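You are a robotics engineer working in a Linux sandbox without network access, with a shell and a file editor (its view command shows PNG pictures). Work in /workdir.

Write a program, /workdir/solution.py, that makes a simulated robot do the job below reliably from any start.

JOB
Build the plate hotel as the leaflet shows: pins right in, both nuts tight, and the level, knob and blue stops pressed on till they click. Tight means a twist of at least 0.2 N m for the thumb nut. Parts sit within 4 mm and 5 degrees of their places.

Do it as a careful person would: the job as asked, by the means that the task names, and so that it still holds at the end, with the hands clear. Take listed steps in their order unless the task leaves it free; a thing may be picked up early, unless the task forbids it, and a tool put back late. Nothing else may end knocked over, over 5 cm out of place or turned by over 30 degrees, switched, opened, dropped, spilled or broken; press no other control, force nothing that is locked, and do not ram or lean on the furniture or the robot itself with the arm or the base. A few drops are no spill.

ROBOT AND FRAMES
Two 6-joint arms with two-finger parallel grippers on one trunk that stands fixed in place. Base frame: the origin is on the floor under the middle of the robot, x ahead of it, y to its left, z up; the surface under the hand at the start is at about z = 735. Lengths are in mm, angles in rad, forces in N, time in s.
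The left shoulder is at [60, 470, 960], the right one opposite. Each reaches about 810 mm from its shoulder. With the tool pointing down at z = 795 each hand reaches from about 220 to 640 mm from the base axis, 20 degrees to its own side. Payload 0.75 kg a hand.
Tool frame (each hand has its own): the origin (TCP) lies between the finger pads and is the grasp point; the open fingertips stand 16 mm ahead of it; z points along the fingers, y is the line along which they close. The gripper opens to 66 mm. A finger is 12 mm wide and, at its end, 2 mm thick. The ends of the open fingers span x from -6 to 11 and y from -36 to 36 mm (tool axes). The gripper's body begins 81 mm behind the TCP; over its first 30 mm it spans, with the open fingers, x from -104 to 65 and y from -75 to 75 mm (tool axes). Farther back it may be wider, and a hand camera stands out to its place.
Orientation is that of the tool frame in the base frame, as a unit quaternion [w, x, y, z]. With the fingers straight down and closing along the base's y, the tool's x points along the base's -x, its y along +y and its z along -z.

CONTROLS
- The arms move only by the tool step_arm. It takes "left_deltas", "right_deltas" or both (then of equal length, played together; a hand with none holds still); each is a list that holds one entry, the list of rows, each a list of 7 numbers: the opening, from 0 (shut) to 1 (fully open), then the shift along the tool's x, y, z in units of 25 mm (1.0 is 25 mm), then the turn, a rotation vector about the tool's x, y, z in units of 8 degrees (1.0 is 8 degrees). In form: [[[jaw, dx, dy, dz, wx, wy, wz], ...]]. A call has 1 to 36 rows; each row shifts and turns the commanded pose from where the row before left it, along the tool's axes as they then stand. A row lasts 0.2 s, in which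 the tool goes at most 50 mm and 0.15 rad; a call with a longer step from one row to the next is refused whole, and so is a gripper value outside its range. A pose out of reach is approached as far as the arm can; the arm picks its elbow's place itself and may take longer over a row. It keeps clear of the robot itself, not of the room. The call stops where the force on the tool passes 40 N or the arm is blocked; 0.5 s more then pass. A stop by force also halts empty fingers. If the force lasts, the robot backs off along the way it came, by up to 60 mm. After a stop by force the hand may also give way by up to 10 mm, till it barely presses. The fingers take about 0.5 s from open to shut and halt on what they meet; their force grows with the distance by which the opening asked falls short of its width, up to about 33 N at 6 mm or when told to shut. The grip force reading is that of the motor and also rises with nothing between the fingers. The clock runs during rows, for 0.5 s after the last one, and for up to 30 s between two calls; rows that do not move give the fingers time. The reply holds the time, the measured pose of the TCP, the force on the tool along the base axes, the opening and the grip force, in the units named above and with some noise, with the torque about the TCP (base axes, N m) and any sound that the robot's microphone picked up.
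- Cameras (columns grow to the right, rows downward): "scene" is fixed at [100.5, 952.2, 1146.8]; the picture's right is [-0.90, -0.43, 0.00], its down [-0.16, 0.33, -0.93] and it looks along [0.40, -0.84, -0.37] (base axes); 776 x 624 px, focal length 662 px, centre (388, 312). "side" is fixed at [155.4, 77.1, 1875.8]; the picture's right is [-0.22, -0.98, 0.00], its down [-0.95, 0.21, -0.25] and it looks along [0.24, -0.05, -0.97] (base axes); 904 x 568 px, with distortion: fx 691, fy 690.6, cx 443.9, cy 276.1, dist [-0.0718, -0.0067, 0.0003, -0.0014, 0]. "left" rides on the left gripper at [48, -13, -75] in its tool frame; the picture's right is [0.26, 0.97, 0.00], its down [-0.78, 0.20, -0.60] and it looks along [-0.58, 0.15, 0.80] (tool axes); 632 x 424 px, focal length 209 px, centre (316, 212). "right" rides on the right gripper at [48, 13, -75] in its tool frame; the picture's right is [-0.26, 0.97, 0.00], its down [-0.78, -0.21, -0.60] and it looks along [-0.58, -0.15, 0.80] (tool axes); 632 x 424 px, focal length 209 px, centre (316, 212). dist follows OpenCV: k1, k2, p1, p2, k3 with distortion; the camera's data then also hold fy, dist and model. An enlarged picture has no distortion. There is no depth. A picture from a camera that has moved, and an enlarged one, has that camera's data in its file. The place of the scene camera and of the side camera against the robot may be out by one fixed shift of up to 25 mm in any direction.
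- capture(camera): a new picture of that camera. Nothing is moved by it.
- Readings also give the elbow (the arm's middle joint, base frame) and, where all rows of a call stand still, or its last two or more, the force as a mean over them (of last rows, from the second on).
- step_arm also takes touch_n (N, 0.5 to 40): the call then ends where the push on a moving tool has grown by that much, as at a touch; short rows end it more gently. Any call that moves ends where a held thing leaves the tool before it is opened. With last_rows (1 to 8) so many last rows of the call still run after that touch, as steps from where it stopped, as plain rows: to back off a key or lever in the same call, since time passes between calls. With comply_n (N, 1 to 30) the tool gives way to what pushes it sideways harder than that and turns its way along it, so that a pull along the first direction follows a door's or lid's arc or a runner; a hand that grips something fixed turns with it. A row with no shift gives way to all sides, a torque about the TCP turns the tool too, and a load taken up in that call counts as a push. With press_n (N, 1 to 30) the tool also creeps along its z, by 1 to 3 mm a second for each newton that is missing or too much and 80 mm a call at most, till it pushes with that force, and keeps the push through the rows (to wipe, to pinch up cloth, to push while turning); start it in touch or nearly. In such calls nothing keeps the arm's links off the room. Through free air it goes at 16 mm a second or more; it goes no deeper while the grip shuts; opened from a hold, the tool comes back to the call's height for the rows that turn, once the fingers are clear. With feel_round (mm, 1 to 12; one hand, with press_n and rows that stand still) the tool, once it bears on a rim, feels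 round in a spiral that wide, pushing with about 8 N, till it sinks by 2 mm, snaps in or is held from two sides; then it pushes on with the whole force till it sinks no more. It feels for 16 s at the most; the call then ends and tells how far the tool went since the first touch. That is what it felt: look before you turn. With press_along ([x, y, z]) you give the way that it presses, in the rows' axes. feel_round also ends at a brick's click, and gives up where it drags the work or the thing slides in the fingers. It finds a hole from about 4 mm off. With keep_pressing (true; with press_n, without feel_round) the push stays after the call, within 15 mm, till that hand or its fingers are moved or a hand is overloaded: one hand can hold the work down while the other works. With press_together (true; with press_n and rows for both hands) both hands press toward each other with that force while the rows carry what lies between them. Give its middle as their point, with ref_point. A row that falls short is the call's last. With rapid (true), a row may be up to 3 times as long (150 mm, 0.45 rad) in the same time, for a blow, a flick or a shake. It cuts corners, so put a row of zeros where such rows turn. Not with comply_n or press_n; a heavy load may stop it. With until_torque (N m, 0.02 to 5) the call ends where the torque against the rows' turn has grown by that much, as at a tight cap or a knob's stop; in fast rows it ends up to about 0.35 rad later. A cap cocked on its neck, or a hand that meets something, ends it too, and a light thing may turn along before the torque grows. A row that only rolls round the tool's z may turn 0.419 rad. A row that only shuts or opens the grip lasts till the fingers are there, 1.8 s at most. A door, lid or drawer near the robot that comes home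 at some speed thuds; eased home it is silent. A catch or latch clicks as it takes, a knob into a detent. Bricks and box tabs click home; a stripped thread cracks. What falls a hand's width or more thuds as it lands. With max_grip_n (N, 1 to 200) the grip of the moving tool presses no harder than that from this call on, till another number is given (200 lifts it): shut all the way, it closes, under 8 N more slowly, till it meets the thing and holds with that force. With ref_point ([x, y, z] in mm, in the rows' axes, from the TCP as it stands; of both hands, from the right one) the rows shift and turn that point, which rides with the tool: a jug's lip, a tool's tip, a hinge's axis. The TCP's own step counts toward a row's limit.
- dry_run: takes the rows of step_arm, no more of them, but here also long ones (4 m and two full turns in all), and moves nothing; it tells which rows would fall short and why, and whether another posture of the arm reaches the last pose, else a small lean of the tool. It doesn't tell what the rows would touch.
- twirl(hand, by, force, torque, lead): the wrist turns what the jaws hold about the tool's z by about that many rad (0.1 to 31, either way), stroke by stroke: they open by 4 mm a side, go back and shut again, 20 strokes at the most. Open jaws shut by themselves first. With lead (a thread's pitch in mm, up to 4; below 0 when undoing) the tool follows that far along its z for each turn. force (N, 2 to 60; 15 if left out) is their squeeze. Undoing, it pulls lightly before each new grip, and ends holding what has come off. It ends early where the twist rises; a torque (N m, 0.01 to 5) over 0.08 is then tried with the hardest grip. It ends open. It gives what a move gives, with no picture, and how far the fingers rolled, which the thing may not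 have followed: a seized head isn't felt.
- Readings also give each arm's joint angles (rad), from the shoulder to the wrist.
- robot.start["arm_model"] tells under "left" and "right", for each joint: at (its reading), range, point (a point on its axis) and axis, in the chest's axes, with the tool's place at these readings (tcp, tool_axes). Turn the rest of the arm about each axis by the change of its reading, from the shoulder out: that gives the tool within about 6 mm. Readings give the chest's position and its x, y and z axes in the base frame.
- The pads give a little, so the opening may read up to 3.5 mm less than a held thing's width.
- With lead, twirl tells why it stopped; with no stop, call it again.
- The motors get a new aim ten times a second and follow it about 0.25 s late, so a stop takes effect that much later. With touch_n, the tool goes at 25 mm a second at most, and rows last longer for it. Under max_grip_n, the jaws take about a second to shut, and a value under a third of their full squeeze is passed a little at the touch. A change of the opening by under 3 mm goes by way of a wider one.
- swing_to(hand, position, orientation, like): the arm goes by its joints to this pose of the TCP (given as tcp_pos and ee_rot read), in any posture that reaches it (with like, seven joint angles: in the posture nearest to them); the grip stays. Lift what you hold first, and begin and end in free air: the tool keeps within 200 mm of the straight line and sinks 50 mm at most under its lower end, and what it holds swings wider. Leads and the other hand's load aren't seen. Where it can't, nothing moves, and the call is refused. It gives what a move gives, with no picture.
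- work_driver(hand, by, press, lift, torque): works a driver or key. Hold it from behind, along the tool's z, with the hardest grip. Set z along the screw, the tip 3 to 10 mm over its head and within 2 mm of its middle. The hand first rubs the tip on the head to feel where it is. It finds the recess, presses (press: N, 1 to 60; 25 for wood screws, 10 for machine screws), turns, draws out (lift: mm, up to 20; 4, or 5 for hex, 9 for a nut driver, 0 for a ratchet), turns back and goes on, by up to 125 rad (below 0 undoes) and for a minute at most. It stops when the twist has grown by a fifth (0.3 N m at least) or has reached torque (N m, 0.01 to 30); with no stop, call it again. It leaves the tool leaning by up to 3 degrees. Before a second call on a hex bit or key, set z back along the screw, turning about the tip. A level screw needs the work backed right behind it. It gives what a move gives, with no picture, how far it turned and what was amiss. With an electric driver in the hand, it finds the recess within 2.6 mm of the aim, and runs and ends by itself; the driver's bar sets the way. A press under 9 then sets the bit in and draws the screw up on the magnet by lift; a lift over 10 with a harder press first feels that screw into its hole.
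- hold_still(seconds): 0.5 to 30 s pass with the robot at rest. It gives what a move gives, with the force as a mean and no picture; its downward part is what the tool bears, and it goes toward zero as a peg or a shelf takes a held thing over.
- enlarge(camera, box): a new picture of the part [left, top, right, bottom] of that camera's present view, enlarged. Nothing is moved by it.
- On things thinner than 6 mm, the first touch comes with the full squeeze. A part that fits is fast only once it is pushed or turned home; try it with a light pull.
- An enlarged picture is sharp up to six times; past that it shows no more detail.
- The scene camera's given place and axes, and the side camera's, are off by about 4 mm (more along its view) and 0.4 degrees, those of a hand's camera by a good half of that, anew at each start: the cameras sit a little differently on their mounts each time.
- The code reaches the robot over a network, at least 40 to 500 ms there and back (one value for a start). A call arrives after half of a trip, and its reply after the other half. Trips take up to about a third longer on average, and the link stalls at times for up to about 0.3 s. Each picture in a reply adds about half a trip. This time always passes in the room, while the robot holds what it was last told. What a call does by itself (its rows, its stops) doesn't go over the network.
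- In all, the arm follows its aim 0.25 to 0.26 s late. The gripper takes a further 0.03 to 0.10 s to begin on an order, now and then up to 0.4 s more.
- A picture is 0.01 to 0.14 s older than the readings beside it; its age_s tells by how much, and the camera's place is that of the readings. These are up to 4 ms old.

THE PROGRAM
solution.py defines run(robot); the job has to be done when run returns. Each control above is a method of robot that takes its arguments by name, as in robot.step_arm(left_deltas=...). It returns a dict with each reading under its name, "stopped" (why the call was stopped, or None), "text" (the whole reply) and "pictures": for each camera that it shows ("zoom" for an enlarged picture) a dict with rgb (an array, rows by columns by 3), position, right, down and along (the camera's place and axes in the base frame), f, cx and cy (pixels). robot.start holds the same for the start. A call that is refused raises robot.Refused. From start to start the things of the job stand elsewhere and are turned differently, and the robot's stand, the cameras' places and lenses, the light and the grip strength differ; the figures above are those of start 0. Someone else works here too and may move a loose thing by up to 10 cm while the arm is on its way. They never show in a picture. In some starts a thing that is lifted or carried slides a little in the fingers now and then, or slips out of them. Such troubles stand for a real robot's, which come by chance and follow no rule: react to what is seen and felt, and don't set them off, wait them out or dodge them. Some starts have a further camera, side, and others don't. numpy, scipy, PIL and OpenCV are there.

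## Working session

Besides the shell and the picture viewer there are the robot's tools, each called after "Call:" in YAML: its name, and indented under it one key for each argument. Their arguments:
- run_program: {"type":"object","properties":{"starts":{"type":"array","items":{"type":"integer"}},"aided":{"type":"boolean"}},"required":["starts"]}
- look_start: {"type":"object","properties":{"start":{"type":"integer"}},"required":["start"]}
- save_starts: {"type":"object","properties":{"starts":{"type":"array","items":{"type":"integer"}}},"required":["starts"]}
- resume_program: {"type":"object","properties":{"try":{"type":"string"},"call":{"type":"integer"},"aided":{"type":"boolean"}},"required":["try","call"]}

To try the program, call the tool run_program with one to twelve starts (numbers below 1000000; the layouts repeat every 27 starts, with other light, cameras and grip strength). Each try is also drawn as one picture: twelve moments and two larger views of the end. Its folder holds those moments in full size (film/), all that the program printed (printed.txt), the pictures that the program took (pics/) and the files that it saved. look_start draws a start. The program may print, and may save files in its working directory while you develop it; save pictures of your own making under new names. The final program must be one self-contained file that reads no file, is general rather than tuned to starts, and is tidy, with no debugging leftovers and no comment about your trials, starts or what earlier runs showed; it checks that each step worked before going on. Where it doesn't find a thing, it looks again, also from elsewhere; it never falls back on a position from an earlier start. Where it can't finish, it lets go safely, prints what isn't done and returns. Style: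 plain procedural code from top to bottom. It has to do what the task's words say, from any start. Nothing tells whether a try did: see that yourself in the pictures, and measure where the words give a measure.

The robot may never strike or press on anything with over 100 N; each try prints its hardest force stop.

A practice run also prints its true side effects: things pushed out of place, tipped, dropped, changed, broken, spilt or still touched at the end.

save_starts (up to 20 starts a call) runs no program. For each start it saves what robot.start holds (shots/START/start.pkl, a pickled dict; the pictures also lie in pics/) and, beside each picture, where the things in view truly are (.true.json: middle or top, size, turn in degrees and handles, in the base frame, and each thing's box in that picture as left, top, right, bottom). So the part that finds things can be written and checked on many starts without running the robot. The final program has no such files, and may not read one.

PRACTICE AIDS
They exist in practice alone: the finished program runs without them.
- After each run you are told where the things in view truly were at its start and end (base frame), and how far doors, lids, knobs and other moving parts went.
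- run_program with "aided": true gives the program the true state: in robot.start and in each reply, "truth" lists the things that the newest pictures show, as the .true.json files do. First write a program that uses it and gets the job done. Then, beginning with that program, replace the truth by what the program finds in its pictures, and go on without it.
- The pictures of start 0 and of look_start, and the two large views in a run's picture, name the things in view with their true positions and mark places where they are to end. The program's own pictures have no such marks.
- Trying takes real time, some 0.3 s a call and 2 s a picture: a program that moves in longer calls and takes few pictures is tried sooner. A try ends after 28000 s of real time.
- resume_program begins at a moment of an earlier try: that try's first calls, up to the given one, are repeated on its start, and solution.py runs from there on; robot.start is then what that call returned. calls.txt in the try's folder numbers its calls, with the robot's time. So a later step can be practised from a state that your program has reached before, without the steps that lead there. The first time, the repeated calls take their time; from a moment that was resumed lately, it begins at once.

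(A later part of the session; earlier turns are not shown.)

```bash
cd /workdir; cat src/a_base.py src/c_parts.py src/f_arm.py
```

```text
"""Builds the plate hotel.

The hand cameras fit edge models of the parts to their pictures. Every grip and
every fit is planned against a model of the room, steered by those pictures and
checked before the next one begins. Lengths are in mm, angles in rad.
"""
import functools
import itertools
from types import SimpleNamespace as Record

import cv2
import numpy as np
from numpy import cos, pi, radians, sin
from numpy.linalg import inv, norm
from scipy.spatial import ConvexHull
from scipy.spatial.transform import Rotation

cv2.setNumThreads(1)
EX, EY, EZ = np.eye(3)


# ---------------------------------------------------------------- poses

def rot_x(a):
    return np.array([[1, 0, 0], [0, cos(a), -sin(a)], [0, sin(a), cos(a)]])


def rot_y(a):
    return np.array([[cos(a), 0, sin(a)], [0, 1, 0], [-sin(a), 0, cos(a)]])


def rot_z(a):
    return np.array([[cos(a), -sin(a), 0], [sin(a), cos(a), 0], [0, 0, 1]])


def turn(vector):
    return cv2.Rodrigues(np.array(vector, float))[0]


def turn_vector(R):
    return Rotation.from_matrix(R[:3, :3]).as_rotvec()


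def pose(R=np.eye(3), p=(0, 0, 0)):
    T = np.eye(4)
    T[:3, :3] = R
    T[:3, 3] = p
    return T


def shift(x, y=None, z=None):
    return pose(p=x if y is None else (x, y, z))


def twist_pose(d):
    return pose(turn(d[3:]), d[:3])


def screw_pose(d):
    """The pose that a steady motion by the twist d ends in."""
    return np.linalg.matrix_power(twist_pose(d / 64), 64)


def twist_of(T):
    return np.r_[T[:3, 3], turn_vector(T)]


def apply(T, points):
    return np.asarray(points, float) @ T[:3, :3].T + T[:3, 3]


def blend(A, B, t):
    return pose(A[:3, :3] @ turn(t * turn_vector(A[:3, :3].T @ B[:3, :3])),
                A[:3, 3] + t * (B[:3, 3] - A[:3, 3]))


def unit(v):
    return v / np.maximum(norm(v, axis=-1, keepdims=True), 1e-12)


def ramp(value, lo, hi):
    return np.clip((value - lo) / (hi - lo), 0, 1).astype(np.float32)


def yaw_of(T):
    return np.arctan2(T[1, 0], T[0, 0])


# ---------------------------------------------------------------- the kit and the robot's body

TABLE = 735.0
BOTH = (-1, 1)
PAD = np.array([2.8, 0, 11.0])


def peg(centre, r, lo, hi, axis="z"):
    return lathe(axis, centre, [(r, lo), (r, hi - 1.8), (r - 1, hi)])


def foot_solids():
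    solids = [box(-165, 165, -100, 100, 0, 14, 4), lathe("z", (-135.3, -59.8), [(16.7, 14), (16.7, 20)]),
              hole("z", (-135.3, -59.8), 13.4, 20, 1)]
    end_wall = (31.3, 14), (31.3, 54), (27.2, 54), (25.5, 51), (25.5, 14)
    long_wall = (14, 14), (14, 54), (9.3, 54), (7.6, 51), (7.6, 14)
    for x, s in itertools.product((-60, 60), BOTH):
        solids += [prism("y", [(x + s * a, z) for a, z in end_wall], 61.8, 89.8),
                   prism("x", [(75.8 + s * a, z) for a, z in long_wall], x - 25.5, x + 25.5),
                   hole("y", (x, 34), 3.5, 75.8 + s * 14, s)]
    for s in BOTH:
        solids.append(box(138 + s * 18, 138 + s * 15.4, -74.8, -44.8, 14, 30))
        solids += [box(138 + s * 15.4, 138 + s * 2.9, -59.8 + t * 15, -59.8 + t * 12.4, 14, 30) for t in BOTH]
    return solids


def upright_solids():
    solids = [box(-25, 25, -6.9, 6.9, 0, 75.7), box(-9, 9, -6.9, 6.9, 115.8, 146.2),
              box(-9, 9, -6.9, 6.9, 172.3, 185.2), peg((0, 0), 2.9, 185.2, 208)]
    for s in BOTH:
        solids += [box(s * 9, s * 25, -6.9, 6.9, 75.7, 185.2), hole("y", (0, 20), 3.4, s * 6.9, s)]
    for top in (71.7, 142):
        solids.append(box(-19.7, 19.7, -16.4, -13.6, top - 20.3, top))
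        solids += [box(s * 16.7, s * 19.7, -13.6, -6.9, top - 20.3, top) for s in BOTH]
    return solids


def nest_solids():
    solids = [box(-15, 15, -85.5, 85.5, 21.8, 29.8), box(-24, 24, -85.5, -81.7, 0, 21.8),
              box(-15, 15, 80.3, 85.5, 0, 21.8), peg((0, -74.6), 2.9, 29.8, 40)]
    for s, (outer, inner) in itertools.product(BOTH, ((-63.2, -44), (73.6, 54.4))):
        solids += [box(s * 15, s * 47, outer, inner, 24.7, 29.4), box(s * 44.6, s * 47, outer, inner, 29.4, 37.1),
                   box(s * 28, s * 44.6, outer, outer - 2.4 * np.sign(outer), 29.4, 37.1)]
    return solids


def bar_solids():
    return [box(-85, 85, -13, 13, 0, 10), peg((0, 0), 4, 10, 22)] + [hole("z", (x, 0), 4, 10, 1) for x in (-60, 60)]


def pin_solids():
    a = np.arange(6) * pi / 3
    return [prism("y", np.c_[cos(a), sin(a)] * 9.2, -30, 0, 1.5), peg((0, 0), 2.9, 0, 29, "y")]


def post_solids():
    wall = (6.4, 43.7), (6.4, 58), (4.1, 58), (2.5, 56.4), (2.5, 43.7)
    return ([box(-15, 15, -12, 12, 0, 40, 1.5), box(-26.6, 26.6, -6.4, 6.4, 40, 43.7, 1.5)]
            + [prism("x", [(s * a, z) for a, z in wall], -26.6, 26.6, 1.5) for s in BOTH]
            + [box(s * 25.2, s * 26.6, -2.5, 2.5, 43.7, 58, 1.5) for s in BOTH])


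def finger_solids(s):
    """One finger, in the tool frame, with the gripper shut."""
    def section(z, back, front, outer):
        return [(x, s * y, z) for x in (back, front) for y in (0.095 * (16 - z), outer)]
    knee = section(-39.5, -21.2, 19.2, 25.5)
    return [hull(section(15.7, -1.7, 7.8, 2.0) + knee, 1.0),
            hull(knee + section(-47, -25, 26.5, 27) + section(-53, -26, 26, 27) + section(-59, -21.5, 21.4, 27), 3.0),
            box(-18.9, 18.9, s * 7.7, s * 26.1, -78, -59, 1.0)]


def hand_solids():
    bracket = (-116, -106), (-104, -84), (-60, -100), (-36, -108), (-36, -130), (-72, -132)
    return [box(-31, 31, -76, 76, -95, -74), box(-36, 25, -25, 25, -135, -95), box(30, 68, -27, 27, -90, -64),
            prism("y", bracket, -26, 26), lathe("z", (0, 0), [(40, -235), (40, -130)])]


def laid_down(shape, R):
    """The pose in which the shape, turned by R, touches the table."""
    return pose(R, -np.r_[R[:2] @ middle_of(shape), (shape.samples[:, :3] @ R[2]).min()])


def make_kind(solids, rest=np.eye(4), symmetry=1, axis=EZ, tilts=(-60, 60), falls=(), **grips):
    """rest is the pose on the table, and falls are the turns by which the part may lie otherwise.

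    A grip is (point, closing line, width). The fine ones fit the part; the rough ones move it
    on the table, and the spare ones do so when it has fallen.
    tilts bound the tool's lean at the seat, positive with the camera on top.
    """
    shape = make_shape(solids)
    return Record(shape=shape, rest=rest, falls=[laid_down(shape, R) for R in falls], grips=grips, tilts=radians(tilts),
                  turns=[pose(turn(axis * 2 * pi * k / symmetry)) for k in range(symmetry)])


def round_kind(solids, height, width, tilts=(-55, 55), length=18, side=90):
    return make_kind(solids, symmetry=24, tilts=tilts, falls=[rot_y(-radians(side)), rot_y(pi)],
                     fine=[((0, 0, height), EY, width)],
                     spare=[((0, 0, length - 7.5), EY, width), ((0, 0, length / 2), EZ, length)])


HOLDER = [box(-30, 30, -14.2, 14.2, -6, -0.6, 1.5), box(-26.8, 26.8, -6.3, 6.3, -0.6, 11.5, 1.5)]
TARGET_IN_HOLDER = make_shape(HOLDER + [box(-23, 23, -2, 2, 11.5, 60, 1.5)])
FINGERS = {s: make_shape(finger_solids(s)) for s in BOTH}
HAND = make_shape(hand_solids())
LIMB = make_shape([lathe("z", (0, 0), [(44, -30), (44, 310)])])
KINDS = {
    "foot": make_kind(foot_solids(), fine=[((x, 75.8, 42), EY, 28) for x in (-60, 60)]
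                      + [((138, -59.8, 23), EY, 30), ((138, -59.8, 23), EX, 36)]
                      + [((-135.3, -59.8, 20.5), rot_z(k * pi / 4) @ EX, 33.4) for k in range(4)]),
    "upright": make_kind(upright_solids(), pose(rot_x(-pi / 2), (0, -92.6, 6.9)),
                         fine=[((0, -2, 100), EX, 50)], tilts=(45, 100)),
    "pin": make_kind(pin_solids(), shift(0, 15, 8), 6, EY, (0, 50),
                     fine=[((0, -18, 1), EX, 18.4)], spare=[((0, -0.5, 0), EY, 59), ((0, 15, 0), EX, 5.8)]),
    "bar": make_kind(bar_solids(), symmetry=2,
                     fine=[((x, 0, 8), EY, 26) for x in (-22, 22)], rough=[((0, 0, 17.5), EX, 8)]),
    "nut": round_kind([lathe("z", (0, 0), [(7.8, 0), (7.8, 6.8)]), lathe("z", (0, 0), [(13, 6.8), (13, 17), (12, 18)]),
                       hole("z", (0, 0), 3.1, 18, 1), hole("z", (0, 0), 3.1, 0, -1)], 13, 26, (-48, 0)),
    "knob": round_kind([lathe("z", (0, 0), [(10.9, 0), (10.9, 12.8)]), hole("z", (0, 0), 4.2, 0, -1),
                        lathe("z", (0, 0), [(10.9, 12.8)] + rounded(16, 17.1, 29, 0, 3.5))], 22, 32, (-55, 0), 29, 82),
    "nest": make_kind(nest_solids(), fine=[((0, y, 26), EX, 30) for y in (30, 10)], tilts=(19, 42),
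                      rough=[((s * 33, y, 27), EY, 19.2) for s in BOTH for y in (-53.6, 64)]),
    "stop": round_kind([lathe("z", (0, 0), rounded(9, 0, 18, 1, 1.7)), hole("z", (0, 0), 3.3, 0, -1)], 11.5, 18),
    "post": make_kind(post_solids(), symmetry=2,
                      fine=[((0, 0, 34), EY, 24), ((0, 0, 49), EY, 12.8)],
                      rough=[((0, 0, 50), EX, 53.2)], spare=[((0, 0, 22), EX, 30), ((0, 0, 26), EY, 24)],
                      falls=[rot_y(radians(-73)), rot_x(pi / 2), rot_y(pi)]),
    "level": round_kind([lathe("z", (0, 0), rounded(13, 0, 18, 1.8, 1))]
                        + [hole("z", (0, 0), r, 18, 1) for r in (2.7, 11.1)], 16, 26),
    "holder": make_kind(HOLDER),
    "target": make_kind([box(-23, 23, -2, 2, 0, 60, 1.5), print_on(box(-17, 17, -2, 2, 21.2, 55.2, 1.5))],
                        shift(0, 0, 6), 2, falls=[rot_x(pi / 2)], fine=[((0, 0, 46), EY, 4)], spare=[((0, 0, 40), EX, 46)]),
    "leaflet": make_kind([box(-209, 209, 0, 3, 0, 304, 5)], pose(rot_x(radians(-29.5)), (0, 0, 2))),
    "unseen": make_kind([box(170, 900, -800, 800, TABLE, TABLE + 90, 1e3),
                         prism("y", [(620, TABLE), (750, TABLE + 320), (950, TABLE + 320), (950, TABLE)], -800, 800, 1e3)]),
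    "stand": make_kind([box(-300, 170, -690, 690, TABLE - 60, TABLE + 100, 1e3)]
                       + [lathe("z", (60, s * 470), [(95, TABLE + 100), (95, TABLE + 260)]) for s in BOTH]),
}
# ---------------------------------------------------------------- the arms
# q holds the six joint angles as the motors read them. The soft joints trail their command
# by a sag and by the friction band, so the command runs that much ahead of the path.

UPPER_ARM, FOREARM, WRIST, BEND, OPEN = 305.85, 300.0, 199.75, 0.19596, 66.0
LOWEST = np.array([-2.9, -1.7, 0.5, -2.9, 0.22, -2.9])
HIGHEST = np.array([2.9, 1.2, 2.9, 2.9, 2.1, 2.9])
STIFFNESS = np.array([72, 240, 210, 30, 130, 9]) * 1e3
WANDER = np.array([1.0, 1.0, 1.0, 2.5, 2.0, 2.5]) / 1e3


def link_poses(arm, q):
    s = arm.side
    upper = pose(rot_z(s * q[0]) @ rot_y(q[1] + BEND), (60, -470 * s, 960))
    fore = upper @ pose(rot_y(q[2] - BEND), (0, 0, UPPER_ARM))
    wrist = fore @ pose(rot_z(s * q[3]) @ rot_y(q[4]) @ rot_z(s * q[5]), (0, 0, FOREARM))
    return upper, fore, wrist @ shift(0, 0, WRIST)


def tool_pose(arm, q):
    return link_poses(arm, q)[2]


def jacobian(arm, q):
    """The tool's twist, in its own frame, for a turn of each joint."""
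    upper, fore, tool = [inv(tool_pose(arm, q)) @ T for T in link_poses(arm, q)]
    s = arm.side
    axes = np.array([s * upper[:3, :3] @ rot_y(-q[1] - BEND) @ EZ, upper[:3, 1], fore[:3, 1], s * fore[:3, 2],
                     rot_z(-s * q[5]) @ EY, s * EZ])
    points = np.array([upper[:3, 3], upper[:3, 3], fore[:3, 3]] + [-WRIST * EZ] * 3)
    return np.c_[np.cross(points, axes), axes].T


def joints_for(arm, T):
    """The motor angles that truly bring the tool to T, or None."""
    s, T = arm.side, inv(place(arm.parent)) @ T @ inv(arm.tool.local)
    wrist = T[:3, 3] - WRIST * T[:3, 2] - (60, -470 * s, 960)
    fold = (wrist @ wrist - UPPER_ARM ** 2 - FOREARM ** 2) / (2 * UPPER_ARM * FOREARM)
    if abs(fold) > 1:
        return None
    heading, elbow = np.arctan2(wrist[1], wrist[0]), np.arccos(fold)
    pitch = np.arctan2(norm(wrist[:2]), wrist[2]) - np.arctan2(FOREARM * sin(elbow), UPPER_ARM + FOREARM * fold)
    M = (rot_z(heading) @ rot_y(pitch + elbow)).T @ T[:3, :3]
    q = np.array([s * heading, pitch - BEND, elbow + BEND, s * np.arctan2(M[1, 2], M[0, 2]),
                  np.arccos(np.clip(M[2, 2], -1, 1)), s * np.arctan2(M[2, 1], -M[2, 0])]) - arm.offsets
    return q if (q > LOWEST).all() and (q < HIGHEST).all() else None


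def true_pose(arm, q):
    return place(arm.parent) @ tool_pose(arm, q + arm.offsets) @ arm.tool.local


def set_joints(arm, q):
    """Takes in new motor angles. What the offsets do not explain fades as the arm moves."""
    step = twist_of(inv(tool_pose(arm, arm.q)) @ tool_pose(arm, q))
    kept = np.exp(-norm(step[:3]) / 200 - norm(step[3:]) / 0.8)
    arm.q, arm.basis, arm.local = q, jacobian(arm, q + arm.offsets), tool_pose(arm, q + arm.offsets)
    arm.tool.local = blend(np.eye(4), arm.tool.local, kept)
    noise = (arm.basis * WANDER ** 2) @ arm.basis.T + np.diag([0.2] * 3 + [0] * 3)
    loosen(arm.tool, (1 - kept ** 2) * noise, kept)


def read_joints(arm, reply):
    """The joint readings, refined by the finer reading of the tool's position."""
    q = np.delete(reply[arm.name + "_joint angles"], 2)
    miss = apply(inv(tool_pose(arm, q)), reply[arm.name + "_tcp_pos"])
    J = jacobian(arm, q)[:3]
    return q + J.T @ np.linalg.solve(J @ J.T + 100 * np.eye(3), miss)


def listen(reply):
    room.heard += reply["text"].partition("heard:")[2].partition("\n")[0]
    return reply


def take_reply(reply):
    for arm in room.arms:
        if arm.name + "_tcp_pos" in reply:
            set_joints(arm, read_joints(arm, reply))
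            arm.width = float(reply[arm.name + "_grip_width"])
    return listen(reply)


def sag_and_band(q):
    """By how much the command has to lead the joints to bear the arm's weight, and to overcome friction."""
    load = 8.1 * sin(q[1] + BEND) + 4.8 * sin(q[1] + q[2])
    return np.array([[0, -2.3 * load, -7.5, 0, 0, 0], [1.9, 4 + abs(load), 5, 3, 2, 2.5]]) / 1e3


def stand_easy(arm):
    """Takes it that the command just bears the arm where it is."""
    arm.goal, arm.strain, arm.aim = arm.q, np.zeros(6), arm.q + sag_and_band(arm.q)[0]


def add_arm(name, stand, start):
    base = add_node(stand, np.eye(4), [1.5, 1.5, 1.5, 0.002, 0.002, 0.002])
    arm = add_node(base, np.eye(4), [0.015, 0.02, 0.025, 0.05, 0.06, 0.06], name=name, offsets=np.zeros(6),
                   side=-1 if name == "left" else 1, width=OPEN, jaw=OPEN)
    arm.q = read_joints(arm, start)
    stand_easy(arm)
    arm.tool = add_node(arm, np.eye(4), [0.8, 0.8, 0.5, 0.003, 0.003, 0.003])
    arm.mount = inv(tool_pose(arm, arm.q)) @ make_picture(start["pictures"][name]).pose
    arm.camera = add_node(arm.tool, arm.mount, [2.5, 2.5, 2.5, 0.005, 0.005, 0.005])
    set_joints(arm, arm.q)
    return arm


def steps_between(arm, a, b, length, angle):
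    """Joint angles from a (left out) to b, in steps that move the tool no more than that."""
    count = 1
    while True:
        path = [a + (b - a) * k / count for k in range(count + 1)]
        poses = [tool_pose(arm, q) for q in path]
        moves = np.array([twist_of(inv(A) @ B) for A, B in zip(poses, poses[1:])])
        excess = max(norm(moves[:, :3], axis=1).max() / length, norm(moves[:, 3:], axis=1).max() / angle)
        if excess <= 1:
            return path[1:]
        count = int(count * excess) + 1


def play(moves, **options):
    """Plays pairs of an arm and its commanded joint angles. Returns False if the robot stopped the move."""
    for first in range(0, len(moves[0][1]), 36):
        rows, before = {}, [arm.aim for arm in room.arms]
        for arm, aims in moves:
            for q in aims[first:first + 36]:
                step = twist_of(inv(tool_pose(arm, arm.aim)) @ tool_pose(arm, q))
                row = [float(v) for v in (arm.jaw / OPEN, *step[:3] / 25, *step[3:] / radians(8))]
                rows.setdefault(arm.name + "_deltas", [[]])[0].append(row)
                arm.aim = q
        try:
            reply = take_reply(room.robot.step_arm(**rows, **options))
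        except room.robot.Refused:
            room.arms[0].aim, room.arms[1].aim = before
            return False
        if reply["stopped"] or "out of reach" in reply["text"]:
            for arm, _ in moves:
                stand_easy(arm)
            return False
    return True


def command(arm, aims, **options):
    return play([(arm, [q for a, b in zip([arm.aim] + aims, aims) for q in steps_between(arm, a, b, 48, 0.147)])],
                **options)


def aims_for(arm, path):
    """The commanded joint angles that take the arm along the path."""
    aims = []
    for q in path:
        moving = np.abs(q - arm.goal) > 4e-4
        arm.goal, arm.strain = np.where(moving, q, arm.goal), np.where(moving, np.sign(q - arm.goal), arm.strain)
        sag, band = sag_and_band(arm.goal)
        aims.append(arm.goal + sag + band * arm.strain)
    return aims + aims[-1:]


def bear_on(arm, path, **options):
    """Commands the path of joint angles, even if something holds the tool back."""
    return command(arm, aims_for(arm, path), **options)


def follow(arm, path):
    """Moves through free air along the path of joint angles."""
    sag, band = sag_and_band(arm.q)
    arm.goal, arm.strain = arm.q, np.clip((arm.aim - arm.q - sag) / band, -1, 1)
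    done = bear_on(arm, path)
    sag, band = sag_and_band(arm.q)
    arm.goal, arm.aim = arm.q, arm.q + sag + band * arm.strain
    return done


def press(arm, wrench, rows=3):
    """Pushes with this force and torque (N and N mm, in the tool's frame) from where the tool is."""
    spring = jacobian(arm, arm.q).T @ wrench / STIFFNESS
    sag, band = sag_and_band(arm.q)
    arm.goal, arm.strain = arm.q + spring, np.tanh(spring / band)
    aims = [arm.aim + (arm.goal + sag + band * arm.strain - arm.aim) * (k + 1) / rows for k in range(rows)]
    return command(arm, aims + aims[-1:])


def relax(arm):
    """Takes all push off the tool, which stays where it is."""
    press(arm, np.zeros(6), 1)


def set_jaw(arm, width, rows=1):
    arm.jaw = float(np.clip(width, 0, OPEN))
    command(arm, [arm.aim] * rows)
```

```bash
cd /workdir; cat src/l_nut.py src/m_site.py src/z_run.py
```

```text
# ---------------------------------------------------------------- screwing a nut down
# The hand cannot reach the studs from straight above. It leans, and swings round the stud in strokes.

NUT_DOWN, NUT_WIDTH, PITCH, TIGHT = 195.2, 26, 1.0, 0.27


def stroke_for(arm, stud, grip, obstacles):
    """The longest run of clockwise turns of this grip about the stud that the arm can swing through."""
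    best, run, last = [], [], None
    for angle in -np.arange(80) * radians(7.5):
        q = joints_for(arm, stud @ pose(rot_z(angle)) @ grip)
        if q is not None:
            bodies = arm_bodies(arm, q, NUT_WIDTH + SPARE)
            if awkwardness(q) > 0.7 or gap(bodies[2:4], obstacles, 12) < 12 or gap(bodies[:2], obstacles, 1) < 1:
                q = None
        if q is None or (run and np.abs(q - last).max() > 0.3):
            run = []
        if q is not None:
            run, last = run + [angle], q
        best = max(best, run[:20], key=len)
    return best


def plan_stroke(nut):
    """The arm, the grip and the turns that give the longest stroke."""
    stud = place(nut.parent) @ shift(0, 0, NUT_DOWN)
    obstacles = all_but([nut])
    return max((Record(arm=arm, grip=grip, turns=stroke_for(arm, stud, grip, obstacles))
                for arm in room.arms for grip, _ in grips_of("nut") if lean_of(grip) < radians(48)),
               key=lambda stroke: len(stroke.turns) - lean_of(stroke.grip))


def swing(stroke, nut, turns, lower=0):
    """The joint angles for these turns of the grip about the stud; the last step is slowed."""
    stud = place(nut.parent) @ shift(0, 0, nut.local[2, 3] - lower)
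    turns = [*turns[:-1], *np.interp([0.55, 0.85, 1], [0, 1], turns[-2:])]
    path = [joints_for(stroke.arm, stud @ pose(rot_z(angle)) @ stroke.grip) for angle in turns]
    return [q for q in path if q is not None] or [stroke.arm.q]


def height_of_nut(arm, nut):
    """Looks at the nut. Returns how far it stands above the tie bar, or None if it is not on the stud."""
    pictures = look_over(arm, [centre_of(nut)], 35)
    loosen(nut, np.diag([0, 0, 0.4, 0, 0, 0]))
    seen = [follow_up(arm, pictures, thing) for thing in (things_of("bar", True)[0], nut.parent, nut)]
    return nut.local[2, 3] - NUT_DOWN if seen[2] else None


def screw_down(nut):
    """Turns the nut till it sits on the bar and twice in a row resists with the tight torque."""
    stroke = plan_stroke(nut)
    arm, turns, stalls, height = stroke.arm, stroke.turns, 0, None
    park(other_arm(arm))
    arm.jaw = NUT_WIDTH + SPARE
    if len(turns) < 5 or not (travel(arm, swing(stroke, nut, turns[1::-1], -22)[-1])):
        return False
    height_of_nut(arm, nut)
    glide(arm, true_pose(arm, swing(stroke, nut, turns[1::-1])[-1]))
    for count in range(int(16 * pi / PITCH / (turns[0] - turns[-1])) + 15):
        if count % 5 == 0 or stalls or height is None:
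            height = height_of_nut(arm, nut)
        steer(arm, true_pose(arm, swing(stroke, nut, turns[1::-1])[-1]), PAD, 2.5, 2)
        set_jaw(arm, 0)
        before, gripped = place(arm.tool), holds(arm, NUT_WIDTH)
        steps = np.arange(turns[0], turns[-1], -0.04)[1:25] if stalls else turns[1:]
        free = not gripped or bear_on(arm, swing(stroke, nut, steps, 1.5), until_torque=TIGHT)
        turned = norm(turn_vector(inv(before) @ place(arm.tool)))
        nut.local[2, 3] = max(NUT_DOWN, nut.local[2, 3] - PITCH * turned / (2 * pi))
        stalls = 0 if free else stalls + 1
        set_jaw(arm, NUT_WIDTH + SPARE)
        if not gripped or (stalls > 1 and height is not None and height < 1.8) or stalls > 5:
            break
        back = [angle for angle in turns[::-1] if turns[0] - angle < turned - 0.05]
        follow(arm, swing(stroke, nut, [turns[0] - turned] + back + turns[:1] * (not back)))
    let_go(arm, NUT_WIDTH)
    nut.fast = gripped and 1 < stalls <= 5
# ---------------------------------------------------------------- making room
# The hands can build the hotel only with its front toward them, and cannot reach behind its tower.

SITE = pose(rot_z(-pi / 2), (440, -30, TABLE))
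LAG = 0.11
PLATE = make_shape([box(-165, 165, -100, 100, 0, 55, 8)])
TOWER = make_shape([box(-90, 90, 55, 95, 0, 240, 8)])
SHELVES = make_shape([box(-110, 110, -105, 55, 0, 165, 8)])


def stands_well(foot):
    miss = twist_of(inv(SITE) @ place(foot))
    return abs(miss[0]) < 75 and -60 < miss[1] < 35 and abs(miss[5]) < 0.12


def way_of(foot):
    """The poses by which the foot is drawn near, then to the middle, and then turned.

    The turn ends LAG beyond the site, since the soft arms trail by that much.
    """
    T, way = place(foot), []
    beyond = SITE @ pose(rot_z(np.copysign(LAG, yaw_of(inv(T) @ SITE))))
    stops = [T, pose(T[:3, :3], (SITE[0, 3], *T[1:3, 3])), pose(T[:3, :3], (*SITE[:2, 3], T[2, 3])), SITE, beyond]
    for A, B in zip(stops, stops[1:]) if not stands_well(foot) else ():
        move = twist_of(inv(A) @ B)
        count = int(max(norm(move[:3]) / 15, norm(move[3:]) / 0.1))
        way += [blend(A, B, (k + 1) / count) for k in range(count)]
    return way


def loose_parts():
    """The parts that may be moved about on the table, the largest first."""
    return sorted((t for t in room.things if t.kind in KIT and t.kind not in ("foot", "leaflet", "target")
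                   and t.parent is None), key=lambda t: -np.prod(t.shape.hi - t.shape.lo))


def can_be_taken(part, site):
    """Whether a hand that reaches the part's seat will get at the part when its turn comes."""
    hands = {"post": ["right"], "level": ["left"]}.get(part.kind, ["left", "right"])
    built = {"upright": [], **dict.fromkeys(("pin", "bar", "nut", "knob"), [TOWER])}.get(part.kind, [TOWER, SHELVES])
    obstacles = gather([(shape, site) for shape in [KINDS["foot"].shape] + built]
                       + [body_of(t) for t in room.things if t.kind in ("stand", "leaflet", "target")])
    return any(plan.arm.name in hands for plan in all_picks(part, obstacles, 2.7))


def put_aside(part, lies_badly):
    """Takes the part to a free spot where it does not lie badly. False if there is no way to."""
    obstacles = all_but([part])
    picks = by_cost(all_picks(part, obstacles))
    spots = (spot for spot in free_spots(part) if picks and not lies_badly(lying_at(part, spot)))
    plans = filter(None, (complete(picks, with_put, spot, obstacles) for spot in itertools.islice(spots, 150)))
    plans = by_cost(itertools.islice(plans, 3))
    if plans:
        move_part(plans[0])
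    return bool(plans)


def clear_around(parts):
    """Moves one neighbour away from these parts."""
    near = gather([body_of(part) for part in parts])

    def distance(other):
        return gap([body_of(other)], near, 90)
    return any(put_aside(other, lambda t: distance(t) < 90)
               for other in sorted(loose_parts(), key=distance) if other not in parts and distance(other) < 90)


def hauls_for(arm, foot, way):
    """The grips on the foot by which the arm can follow the start of the way."""
    found = []
    for grip, width in grips_of("foot"):
        path = []
        for T in [place(foot) @ grip @ shift(0, 0, -BACK_OFF)] + [T @ grip for T in [place(foot)] + way[:12]]:
            q = joints_for(arm, T)
            if q is None or awkwardness(q) > 0.9 or (path and np.abs(q - path[-1]).max() > 0.6):
                break
            path.append(q)
        if len(path) > 2 and lean_of(grip) < radians(55):
            found.append(Record(arm=arm, grip=grip, width=width, path=path, point=apply(grip, PAD)))
    return found


def plan_haul(foot, way, obstacles):
    """A grip for each hand, far apart, with which both follow the way for long; or none."""
    def merit(pair):
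        lever = min(norm(pair[0].point - pair[1].point), 220)
        shallow = sum(hand.point[2] < 22 for hand in pair)
        return min(len(hand.path) - 2 for hand in pair) * lever ** 2 * (lever > 100) / (
            1 + 3 * shallow + sum(0.3 * lean_of(hand.grip) ** 2 for hand in pair))

    def is_clear(pair):
        for angles in zip(*[hand.path for hand in pair]):
            left, right = [arm_bodies(hand.arm, q, hand.width + SPARE) for hand, q in zip(pair, angles)]
            if gap(left, gather(right), 25) < 25 or gap(left[:4] + right[:4], obstacles, 8) < 8:
                return False
        return True
    pairs = sorted(itertools.product(*[hauls_for(arm, foot, way) for arm in room.arms]), key=merit, reverse=True)
    return next((pair for pair in pairs if merit(pair) > 0 and is_clear(pair)), ())


def haul(foot, hands):
    """Grips the foot with both hands and slides it over the table."""
    holding = []
    for hand in hands:
        if reach_for(hand.arm, foot, hand.grip, hand.width, hand.path[0]):
            holding.append(hand)
    if len(holding) == 2:
        count = min(len(hand.path) for hand in hands)
        paths = [np.linspace(a, b, 3)[1:] for hand in hands
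                 for a, b in zip([hand.arm.q] + hand.path[2:count], hand.path[2:count])]
        play([(hand.arm, aims_for(hand.arm, path)) for hand, path in zip(hands, np.reshape(paths, (2, -1, 6)))])
        for hand in hands:
            relax(hand.arm)
        now, own = [apply(place(hand.arm.tool), PAD) for hand in hands], [hand.point for hand in hands]
        R = rot_z(np.arctan2(*(now[1] - now[0])[1::-1]) - np.arctan2(*(own[1] - own[0])[1::-1]))
        set_on_table(foot, pose(R, (*(np.mean(now, 0) - R @ np.mean(own, 0))[:2], TABLE)), 5)
    for hand in holding:
        let_go(hand.arm, hand.width)
    if not look_at(hands[0].arm, foot):
        look_again(hands[0].arm, foot)


def make_room(foot):
    """Brings the foot to where it can be worked on, and first every part out of its way and into reach."""
    def lies_badly(part, margin=22):
        return gap([body_of(part)], swept, margin) < margin or not can_be_taken(part, SITE if way else place(foot))
    for _ in range(45):
        if not look_for(["foot"]):
            return False
        way = way_of(foot)
        hands = plan_haul(foot, way, all_but([foot]))
        wanted = hands or plan_haul(foot, way, all_but([foot] + loose_parts()))
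        swept = gather([(PLATE, T) for T in way] + [body for hand in wanted for q in hand.path
                                                    for body in arm_bodies(hand.arm, q, hand.width + SPARE)[:4]])
        if not any(put_aside(part, lies_badly) for part in loose_parts() if lies_badly(part, 8)):
            if not hands:
                break
            haul(foot, hands)
    return stands_well(foot)
# ---------------------------------------------------------------- the job

def set_up(robot):
    vars(room).update(robot=robot, cov=np.zeros((0, 0)), nodes=[], things=[], missing=[], heard="", letdowns=[],
                      chance=np.random.RandomState(0), verbose=0)
    stand = add_thing("stand", None, np.eye(4), [0.1, 0.1, 12, 0.002, 0.002, 0.001])
    room.arms = [add_arm(name, stand, robot.start) for name in ("left", "right")]
    for arm in room.arms:
        calibrate_camera(arm, make_picture(robot.start["pictures"][arm.name]))
    for kind, count in KIT.items():
        for _ in range(count):
            lose(add_thing(kind, None, np.eye(4)))
    next(t for t in room.missing if t.kind == "target").shape = TARGET_IN_HOLDER


def part_in(seat):
    return next((t for t in things_of(seat.kind, True)
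                 if t.parent is seat.parent and norm(t.local[:3, 3] - seat.local[:3, 3]) < 25), None)


def is_done(part):
    """Whether a part that has been put in needs no more work."""
    return part.fast if part.kind in ("nut", *SNAP_FITS) else is_home(part.plan)


def advance(parts, seats):
    """Makes the next move toward filling the seats, with a fallen part first. False if there is none."""
    fallen, site = [part for part in parts if part.fallen], place(things_of("foot")[0])
    plan = (fallen and plan_next(fallen, seats)) or plan_next(parts, seats)
    if plan:
        move_part(plan)
    return (bool(plan) or any(put_aside(part, lambda t: not can_be_taken(t, site)) for part in fallen)
            or clear_around(parts))


def fill(seats):
    """Fits a part into each of the seats. Returns whether that worked."""
    kind = seats[0].kind
    for _ in range(8 * len(seats)):
        unfinished = [part for part in map(part_in, seats) if part and not is_done(part)]
        empty = [seat for seat in seats if not part_in(seat)]
        if unfinished:
            (screw_down if kind == "nut" else press_in_again)(unfinished[0])
        elif empty:
            look_for([kind, "foot"])
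            if not (things_of("foot") and things_of(kind) and advance(things_of(kind), empty)):
                return False
        else:
            return True
    return False


def steps():
    """The leaflet's steps: for each a name and the seats to fill."""
    foot = things_of("foot")[0]
    yield "uprights", [make_seat("upright", foot, (x, 75.8, 14), 40, 8) for x in (-60, 60)]
    pins = [make_seat("pin", foot, (x, 61.8, 34), 29, 8, EY) for x in (-60, 60)]
    yield "pins", pins
    yield "tie bar", [make_seat("bar", foot, (0, 75.8, 199.2), 23, 5)]
    uprights = things_of("upright", True)
    yield "thumb nuts", [make_seat("nut", upright, (0, 0, NUT_DOWN + 6.8), 6, 3) for upright in uprights]
    yield "knob", [make_seat("knob", things_of("bar", True)[0], (0, 0, 10), 12, 20)]
    for pin in things_of("pin", True):
        press_in_again(pin)
    yield "pins", pins
    for name, height in ("lower", 49.9), ("upper", 120.2):
        nests = [make_seat("nest", u, (0, -93.1, height), 21.8, 4, aside=-25 * EY) for u in uprights]
        yield name + " nests", nests
        yield name + " stops", [make_seat("stop", part_in(nest), (0, -74.6, 29.8), 10, 20) for nest in nests]
        yield name + " nests", nests
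    yield "post", [make_seat("post", foot, (138, -59.8, 14), 16, 10)]
    yield "level", [make_seat("level", foot, (-135.3, -59.8, 14), 6, 20)]
    yield "camera target", [make_seat("target", things_of("post", True)[0], (0, 0, 44), 14, 4)]


def build():
    if not (things_of("foot") and make_room(things_of("foot")[0])):
        print("Not done: the foot could not be found or brought into reach, and nothing is built.")
        return
    for name, seats in steps():
        if not fill(seats):
            print("Not done:", name, "and the steps after it.")
            return


def run(robot):
    set_up(robot)
    survey()
    build()
    for arm in room.arms:
        park(arm)
```

```bash
cd /workdir; cat src/j_grip.py src/g_plan.py
```

```text
# ---------------------------------------------------------------- choosing a grip
# A seat says where a kind of part belongs in a parent. The part enters along the seat's way,
# by its depth, and waits for that at the stage. Once it is let go, it comes to rest at its home.

BACK_OFF, SPARE, LOW_LEAN = 65, 14, radians(70)


def make_seat(kind, parent, at, depth, force, way=-EZ, aside=None):
    stage = -way * (depth + 28) if aside is None else aside - way * (depth + 8)
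    return Record(kind=kind, parent=parent, local=shift(at), home=shift(at), depth=depth, force=force, way=way, stage=stage)


def seat_pose(seat):
    return seat.local if seat.parent is None else place(seat.parent) @ seat.local


@functools.cache
def grips_of(kind, sort="fine"):
    """The tool's poses on the part, each with the width that it grips."""
    found, rest, is_round = [], KINDS[kind].rest, len(KINDS[kind].turns) == 24
    for point, across, width in KINDS[kind].grips.get(sort, ()):
        for angle, flip in itertools.product(np.arange(1 if across[2] else 25 if is_round else 48) * pi / 24, BOTH):
            along, closing = turn(across * angle) @ (EX if across[2] else -EZ), flip * across
            R = np.c_[np.cross(closing, along), closing, along]
            grip = pose(R, point - R @ PAD)
            grip = grip if sort == "spare" else shift(rest[2, :3] * lift_for(rest @ grip, width, 0)) @ grip
            if (sort == "spare" or lean_of(rest @ grip) < LOW_LEAN) and gap(
                    finger_bodies(grip, width + 5) + [(HAND, grip)], gather([(KINDS[kind].shape, np.eye(4))]), 1) > 0:
                found.append((grip, width))
    return found


def lift_for(tool, width, ground):
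    """By how much the tool has to be raised for its open fingertips to clear the ground."""
    lowest = tool[2] @ (3.05, 0, 15.7, 1) - np.abs(tool[2, :2]) @ (4.75, (width + SPARE) / 2 + 2)
    return max(0, ground + 2.5 - lowest)


def lean_of(T):
    return np.arccos(np.clip(-T[2, 2], -1, 1))


def reach_through(arm, poses):
    """The joint angles for these tool poses and their awkwardness, if they join up."""
    path = []
    for T in poses:
        path.append(joints_for(arm, T))
        if path[-1] is None or np.abs(path[-1] - path[0]).max() > 1.1:
            return None
    return Record(poses=poses, path=path, cost=max(awkwardness(q) for q in path))


def pick_options(plan, part):
    """Ways to take the part by the plan's grip: tool poses for gripping, coming and lifting.

    The grip is raised as far as the ground asks for; for a thin part the fingertips then go down to it.
    A small fallen part may be gripped askew, since it turns between the fingers, and is drawn out backward.
    """
    found, T, ground = [], place(part), ground_under([centre_of(part)])[0]
    skews = (0, -0.4, 0.4) if part.fallen and len(KINDS[part.kind].turns) > 2 and not is_upright(part) else (0,)
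    for symmetry, skew in itertools.product(KINDS[part.kind].turns, skews):
        square = T @ symmetry @ plan.grip
        lift = lift_for(square, plan.width, ground)
        if lean_of(square) < LOW_LEAN and lift < 9:
            pads = shift(apply(square, PAD))
            tool = pads @ pose(rot_z(skew), lift * EZ) @ inv(pads) @ square
            back = tool @ shift(0, 0, -BACK_OFF)
            option = reach_through(plan.arm, [tool, back, back if part.fallen else shift(0, 0, 45) @ tool])
            if option:
                dip = shift(0, 0, -np.clip(lift - 4.5, 0, 2.5))
                option.symmetry, option.grip = symmetry, inv(T) @ dip @ tool
                option.squared = inv(T) @ dip @ shift(0, 0, lift) @ square
                option.cost += 0.6 * lean_of(tool) ** 2 + 0.25 * lift + 2 * abs(skew)
                found.append(option)
    return sorted(found, key=lambda option: option.cost)


def seat_options(arm, seat, grip):
    """Ways to seat a part by this grip: tool poses for seated, leaving and waiting at the stage."""
    found, goal = [], seat_pose(seat)
    least, most = (-LOW_LEAN, LOW_LEAN) if seat.parent is None else KINDS[seat.kind].tilts
    for symmetry in KINDS[seat.kind].turns:
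        tool = goal @ symmetry @ grip
        if least <= np.copysign(lean_of(tool), tool[2, 0]) <= most:
            option = reach_through(arm, [tool, tool @ shift(0, 0, -50), shift(goal[:3, :3] @ seat.stage) @ tool])
            if option:
                option.symmetry = symmetry
                found.append(option)
    return sorted(found, key=lambda option: option.cost)


def crowding(arm, option, width, obstacles):
    """A cost for passing close to things, infinite if the hand would touch one, and for poses that have failed."""
    q, cost = option.path, 0
    for angles in q[0], (q[0] + q[1]) / 2, q[1], q[2]:
        bodies = arm_bodies(arm, angles, min(width + SPARE, OPEN))
        tips, hand = gap(bodies[:2], obstacles, 9), gap(bodies[2:4], obstacles, min(20, height_of(bodies[2:4])))
        if tips < 2 or hand < 7 or height_of(bodies[:2]) < 2:
            return np.inf
        cost = max(cost, (9 - tips) / 5 + (20 - hand) / 12)
    misses = [twist_of(inv(T) @ option.poses[0]) for T in room.letdowns]
    return cost + sum(0.8 for miss in misses if norm(miss[:3]) < 15 and norm(miss[3:]) < 0.4)


def seen_near(arm, shape, T, point, blockers):
    """How many of the shape's edge samples near a point show; all as seen from the camera."""
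    edges = edges_in_view([arm.lens], [(shape, np.eye(4))], T, blockers, 1)
    return (norm(apply(T, edges[:, :3]) - point, axis=1) < 35).sum()


def blindness(arm, seat, option, grip, width):
    """A cost for not seeing the seat and the part's leading end from the stage."""
    if seat.parent is None:
        return 0
    back, shape, goal = inv(option.poses[2] @ arm.camera.local), KINDS[seat.kind].shape, seat_pose(seat)
    fingers = [(s, back @ T, 0.8) for s, T in finger_bodies(option.poses[2], width)]
    others = [(t.shape, back @ place(t), 0.3) for t in room.things if t.built and t is not seat.parent]
    part, tip = back @ option.poses[2] @ inv(grip), leading_end(seat.kind)
    counts = [seen_near(arm, shape, part, apply(part, tip), fingers),
              seen_near(arm, seat.parent.shape, back @ place(seat.parent),
                        apply(back @ goal, tip - seat.depth * seat.way), fingers + others + [(shape, part, 0.3)])]
    return sum(1.5 * np.exp(-count / 25) for count in counts)


def leading_end(kind):
    return np.array({"nest": (0, 83, 0), "pin": (0, 29, 0)}.get(kind, (0, 0, 0)), float)


def best_of(options, penalty):
    """The cheapest of options that are sorted by cost, once a penalty is added."""
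    best = None
    for option in options:
        if best is not None and option.cost >= best.total - 0.15:
            break
        option.total = option.cost + penalty(option)
        if option.total < (np.inf if best is None else best.total):
            best = option
    return best


def all_but(parts):
    return gather([body_of(t) for t in room.things if t not in parts])


def bare_plans(kind, sort="fine"):
    return [Record(arm=arm, grip=grip, width=width, total=float(sort != "fine"))
            for arm in room.arms for grip, width in grips_of(kind, sort)]


def is_upright(part):
    return not KINDS[part.kind].falls or place(part)[2, 2] > 0.7


def all_picks(part, obstacles, bound=np.inf):
    """Yields the ways to take the part by any grip."""
    plans = bare_plans(part.kind) + bare_plans(part.kind, "rough") + bare_plans(part.kind, "spare") * part.fallen
    return filter(None, (with_pick(plan, part, obstacles, bound) for plan in plans))


def with_pick(plan, part, obstacles, bound=np.inf):
    """The plan with the best way to take the part added, if the two cost less than bound."""
    options = [o for o in pick_options(plan, part) if plan.total + o.cost < bound]
    pick = best_of(options, lambda option: crowding(plan.arm, option, plan.width, obstacles))
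    if pick and plan.total + pick.total < bound:
        return Record(**{**vars(plan), "part": part, "pick": pick, "total": plan.total + pick.total})
    return None


def with_put(plan, seat, obstacles, bound=np.inf):
    """The plan with the best way into the seat added, if the two cost less than bound."""
    options = [o for o in seat_options(plan.arm, seat, plan.grip) if plan.total + o.cost < bound]
    put = best_of(options, lambda option: crowding(plan.arm, option, plan.width, obstacles))
    total = plan.total + put.total if put else np.inf
    if put and seat.parent is not None:
        far_side = plan.arm.side * (seat_pose(seat) - place(things_of("foot")[0]))[1, 3] > 35
        total += blindness(plan.arm, seat, put, plan.grip, plan.width) + 3.5 * far_side
    return Record(**{**vars(plan), "seat": seat, "put": put, "total": total}) if total < bound else None


def by_cost(plans):
    return sorted(filter(None, plans), key=lambda plan: plan.total)


def complete(halves, add, what, obstacles, bound=np.inf):
    """The cheapest plan under bound that add makes of one of the half plans, or None."""
    best = None
    for half in halves:
        if half.total < bound - 0.15:
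            best = add(half, what, obstacles, bound) or best
            bound = best.total if best else bound
    return best


def ways_to_lay(part):
    """Pairs of a pose in which to let go of the part on the table and the one that it then comes to rest in.

    One that has tipped over is turned up in stages, since the hand cannot lean far near the table.
    """
    kind = KINDS[part.kind]
    if is_upright(part):
        return [(kind.rest, kind.rest)]
    if part.kind == "target":
        return [(kind.falls[0], kind.falls[0])]
    return [(laid_down(part.shape, rot_y(-radians(tilt))), rest)
            for tilt, rest in ((0, kind.rest), (15, kind.rest), (105, kind.falls[0]))[:2 + int(place(part)[2, 2] < -0.7)]]


def free_spots(part):
    """Yields seats on the table with room around them, in a mixed order that starts near the part."""
    obstacles = all_but([part])
    lo, hi = np.maximum(room.bench[0], (205, -620)), np.minimum(room.bench[1], (800, 620))
    draws = room.chance.uniform((*lo, -pi, 0.2, 0), (*hi, pi, 1, 200), (4000, 5))
    draws = draws[np.argsort(norm(draws[:, :2] - centre_of(part)[:2], axis=1) * draws[:, 3] + draws[:, 4])]
    for (x, y, yaw, _, _), (laid, rest) in zip(draws, itertools.cycle(ways_to_lay(part))):
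        spot = make_seat(part.kind, None, (0, 0, 0), 0, 0, -laid[2, :3])
        spot.local, spot.home = [pose(rot_z(yaw), (x, y, TABLE)) @ T for T in (laid, rest)]
        outline = apply(spot.local, skin_of(part.shape))[:, :2]
        if (outline > lo).all() and (outline < hi).all() and gap([(part.shape, spot.local)], obstacles, 15) >= 15:
            yield spot


def lying_at(part, spot):
    return Record(**{**vars(part), "local": spot.home, "fallen": False})


def plan_by_table(part, puts, bound):
    """The first of two moves by way of the table that end with one of puts and cost less than bound."""
    obstacles, best = all_but([part]), None
    picks = by_cost(all_picks(part, obstacles))
    for count, spot in enumerate(free_spots(part) if picks else ()):
        if count > (40 if best else 120 if bound < np.inf else 700):
            break
        second = complete(puts, with_pick, lying_at(part, spot), obstacles, bound - picks[0].total)
        first = second and complete(picks, with_put, spot, obstacles, bound - second.total)
        if first:
            best, bound = first, first.total + second.total
            best.both = bound
    return best


def plan_next(parts, seats):
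    """The best way to bring one of the parts into one of the seats, or first to a better spot; or None."""
    kind, obstacles = parts[0].kind, all_but(parts)
    plans = bare_plans(kind) + bare_plans(kind, "spare") * (kind == "target" and not is_upright(parts[0]))
    puts = by_cost(with_put(plan, seat, obstacles) for plan in plans for seat in seats)
    best = next(iter(by_cost(complete(puts, with_pick, part, all_but([part])) for part in parts)), None)
    if puts and not (kind == "target" and is_upright(parts[0])) and not (best and best.total < 4):
        bound = best.total - 1 if best else np.inf
        for part in sorted(parts, key=lambda part: puts[0].arm.side * centre_of(part)[1]):
            first = plan_by_table(part, puts, bound)
            best, bound = (first, first.both - 0.5) if first else (best, bound)
    return best
# ---------------------------------------------------------------- keeping clear
# A body is a pair of a shape and its pose in the room.

LIFTS = [(0, 0), (0.12, 0), (0.25, 0), (0.2, 0.4), (0.4, 0.2), (0.55, 0.5)]
GATES = [(-80, 0, 10), (-80, 70, 10), (-80, 150, 10), (-80, 150, -50), (0, 140, 10), (-140, 60, -40),
         (-140, 150, -100), (-70, 220, -110)]


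def skin_of(shape):
    """Points along the shape's edges, thinned out for distance checks."""
    if not hasattr(shape, "skin"):
        points = np.vstack(shape.corners + [shape.all_samples[:, :3]])
        cell = np.clip(norm(shape.hi - shape.lo) / 40, 3, 12)
        shape.skin = points[np.unique(points // cell, axis=0, return_index=True)[1]]
    return shape.skin


def gather(bodies):
    """Prepares bodies for many distance checks."""
    poses = np.array([T for _, T in bodies]).reshape(-1, 4, 4)
    return Record(bodies=bodies, back=inv(poses), lo=np.array([s.lo for s, _ in bodies]).reshape(-1, 3),
                  hi=np.array([s.hi for s, _ in bodies]).reshape(-1, 3))


def reach_into(shape, points, limit):
    points = points[((points > shape.lo - limit) & (points < shape.hi + limit)).all(1)]
    return min(limit, depth_outside(shape, points).min()) if len(points) else limit


def gap(bodies, obstacles, limit):
    """The least distance of the bodies from the gathered obstacles, if that is under limit."""
    for shape, T in bodies:
        M = obstacles.back @ T
        middle = M[:, :3, :3] @ middle_of(shape) + M[:, :3, 3]
        half = np.abs(M[:, :3, :3]) @ (shape.hi - shape.lo) / 2 + limit
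        for i in np.flatnonzero(((middle + half > obstacles.lo) & (middle - half < obstacles.hi)).all(1)):
            other = obstacles.bodies[i][0]
            limit = reach_into(other, apply(M[i], skin_of(shape)), limit)
            limit = reach_into(shape, apply(inv(M[i]), skin_of(other)), limit)
            if limit <= 0:
                return limit
    return limit


def height_of(bodies):
    return min((skin_of(shape) @ T[2, :3]).min() + T[2, 3] for shape, T in bodies) - TABLE


def finger_bodies(T, width):
    return [(FINGERS[s], T @ shift(0, s * width / 2, 0)) for s in BOTH]


def arm_bodies(arm, q, width):
    """The fingers, the hand and the two limbs."""
    base = place(arm.parent)
    upper, fore, tool = link_poses(arm, q + arm.offsets)
    T = base @ tool @ arm.tool.local
    return finger_bodies(T, width) + [(HAND, T), (LIMB, base @ fore), (LIMB, base @ upper)]


def other_arm(arm):
    return room.arms[arm is room.arms[0]]


def load_of(arm):
    return [t for t in room.things if rides_on(t, arm.tool)]


def surroundings(arm, without=()):
    """The bodies that this arm has to keep clear of."""
    other = other_arm(arm)
    return ([body_of(t) for t in room.things
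             if not any(rides_on(t, node) for node in (arm.tool, *without))]
            + arm_bodies(other, other.q, other.width))


def moving_bodies(arm, q, width):
    T = true_pose(arm, q) @ inv(place(arm.tool))
    return arm_bodies(arm, q, width)[:4] + [(t.shape, T @ place(t)) for t in load_of(arm)]


def clearance(arm, q, width, obstacles, limit):
    bodies = moving_bodies(arm, q, width)
    return gap(bodies, obstacles, min(limit, height_of(bodies)))


def way_is_clear(arm, stops, obstacles, margin):
    """Whether the way through these joint angles keeps the margin, which narrows toward its ends.

    It must not lead the wrist over the shoulder, where the arm would swing round.
    """
    if min(UPPER_ARM * sin(q[1] + BEND) + FOREARM * sin(q[1] + q[2]) for q in stops[1:-1]) < 80:
        return False
    width = max(arm.jaw, arm.width)
    path = [q for a, b in zip(stops, stops[1:]) for q in steps_between(arm, a, b, 14, 0.09)]
    spare = [clearance(arm, q, width, obstacles, margin) for q in (stops[0], stops[-1])]
    for k in sorted(range(len(path)), key=lambda k: k * 0.618034 % 1):
        needed = min(margin, spare[0] - 1 + 1.5 * k, spare[1] - 1 + 1.5 * (len(path) - 1 - k))
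        if clearance(arm, path[k], width, obstacles, margin) < needed:
            return False
    return True


def raised(q, amounts):
    """q with the shoulder raised and the elbow folded by these angles."""
    return np.clip(q + [0, -amounts[0] - amounts[1] / 2, amounts[1], 0, 0, 0], LOWEST, HIGHEST)


def drop_risk(arm, a, b):
    """How bad it would be if the load fell between these joint angles.

    It is worse from high up, at the table's front edge, and onto the foot or behind it.
    """
    points = np.array([true_pose(arm, q)[:3, 3] for q in steps_between(arm, a, b, 40, 0.135)])
    x, y, z = apply(inv(place(things_of("foot")[0])), points).T
    return (0.5 + z / 120 + 2 * ramp(points[:, 0], 260, 190)
            + ramp(np.abs(x), 210, 130) * (2 * ramp(y, -170, -100) + 3 * ramp(y, 0, 70))).sum()


def ways_with_load(arm, goal):
    """Pairs of joint angles to pass through; first those that keep the load low and come to the goal from the front."""
    firsts = [np.r_[raised(arm.q, lift)[:3], q[3:]] for lift in LIFTS[:4] for q in (arm.q, goal)]
    lasts = [joints_for(arm, shift(x, -arm.side * y, z) @ true_pose(arm, goal)) for x, y, z in GATES]
    lasts = [q for q in lasts if q is not None and np.abs(q - goal).max() < 1] + [raised(goal, lift) for lift in LIFTS]
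    before, after = [drop_risk(arm, arm.q, q) for q in firsts], [drop_risk(arm, q, goal) for q in lasts]
    ways = [(a + drop_risk(arm, first, last) + b, first, last)
            for (a, first), (b, last) in itertools.product(zip(before, firsts), zip(after, lasts))]
    return [way[1:] for way in sorted(ways, key=lambda way: way[0])]


def find_way(arm, goal):
    """Joint angles to pass through on the way to goal, or None."""
    obstacles, chance = gather(surroundings(arm)), np.random.RandomState(0)
    lifts = sorted(itertools.product(LIFTS, LIFTS), key=np.sum) + list(chance.uniform((-0.1, -0.4), (0.7, 1), (60, 2, 2)))
    ways = ways_with_load(arm, goal) if load_of(arm) and things_of("foot") else []
    ways += [(raised(arm.q, first), raised(goal, last)) for first, last in lifts]
    for margin, way in itertools.product((24, 12), ways):
        if way_is_clear(arm, [arm.q, *way, goal], obstacles, margin):
            return [arm.q, *way, goal]
    return None


def eased(arm, stops):
    """A path through the stops that starts and ends slowly."""
    fine = np.array([stops[0]] + [q for a, b in zip(stops, stops[1:]) for q in steps_between(arm, a, b, 6, 0.02)])
    moves = np.array([twist_of(inv(tool_pose(arm, a)) @ tool_pose(arm, b)) for a, b in zip(fine, fine[1:])])
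    cost = np.r_[0, np.cumsum(np.maximum(norm(moves[:, :3], axis=1) / 40, norm(moves[:, 3:], axis=1) / 0.135) + 1e-9)]
    count = int(cost[-1] + 2.5)
    pace = np.minimum(np.minimum(np.arange(count) + 1, count - np.arange(count) - 0.4), 2.5)
    return list(np.array([np.interp(np.cumsum(pace) / pace.sum() * cost[-1], cost, j) for j in fine.T]).T)


def travel(arm, goal):
    stops = find_way(arm, goal)
    return stops is not None and follow(arm, eased(arm, stops))


def line_to(arm, T, step=8, start=None):
    """Joint angles that take the tool straight to T, or None."""
    start = place(arm.tool) if start is None else start
    move = twist_of(inv(start) @ T)
    count = int(max(norm(move[:3]) / step, norm(move[3:]) / 0.1)) + 1
    path = [joints_for(arm, blend(start, T, (k + 1) / count)) for k in range(count)]
    if any(q is None for q in path) or np.abs(np.diff([path[0]] + path, axis=0)).max() > 0.8:
        return None
    return path


def glide(arm, T, step=8):
    path = line_to(arm, T, step)
    return path is not None and follow(arm, path)


def park(arm):
    goal = np.array([-0.25, -0.6, 1.9, 0, 1.3, 0])
    if np.abs(arm.q - goal)[:3].max() > 0.1:
        travel(arm, np.r_[goal[:5], arm.q[5]])


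def awkwardness(q):
    """A cost for postures near the arm's limits or a straight wrist."""
    near = np.minimum(q - LOWEST, HIGHEST - q)
    return np.square(np.maximum(1 - near / [0.3, 0.2, 0.35, 0.3, 0.35, 0.3], 0)).sum() + 0.1 * abs(q[3])
```

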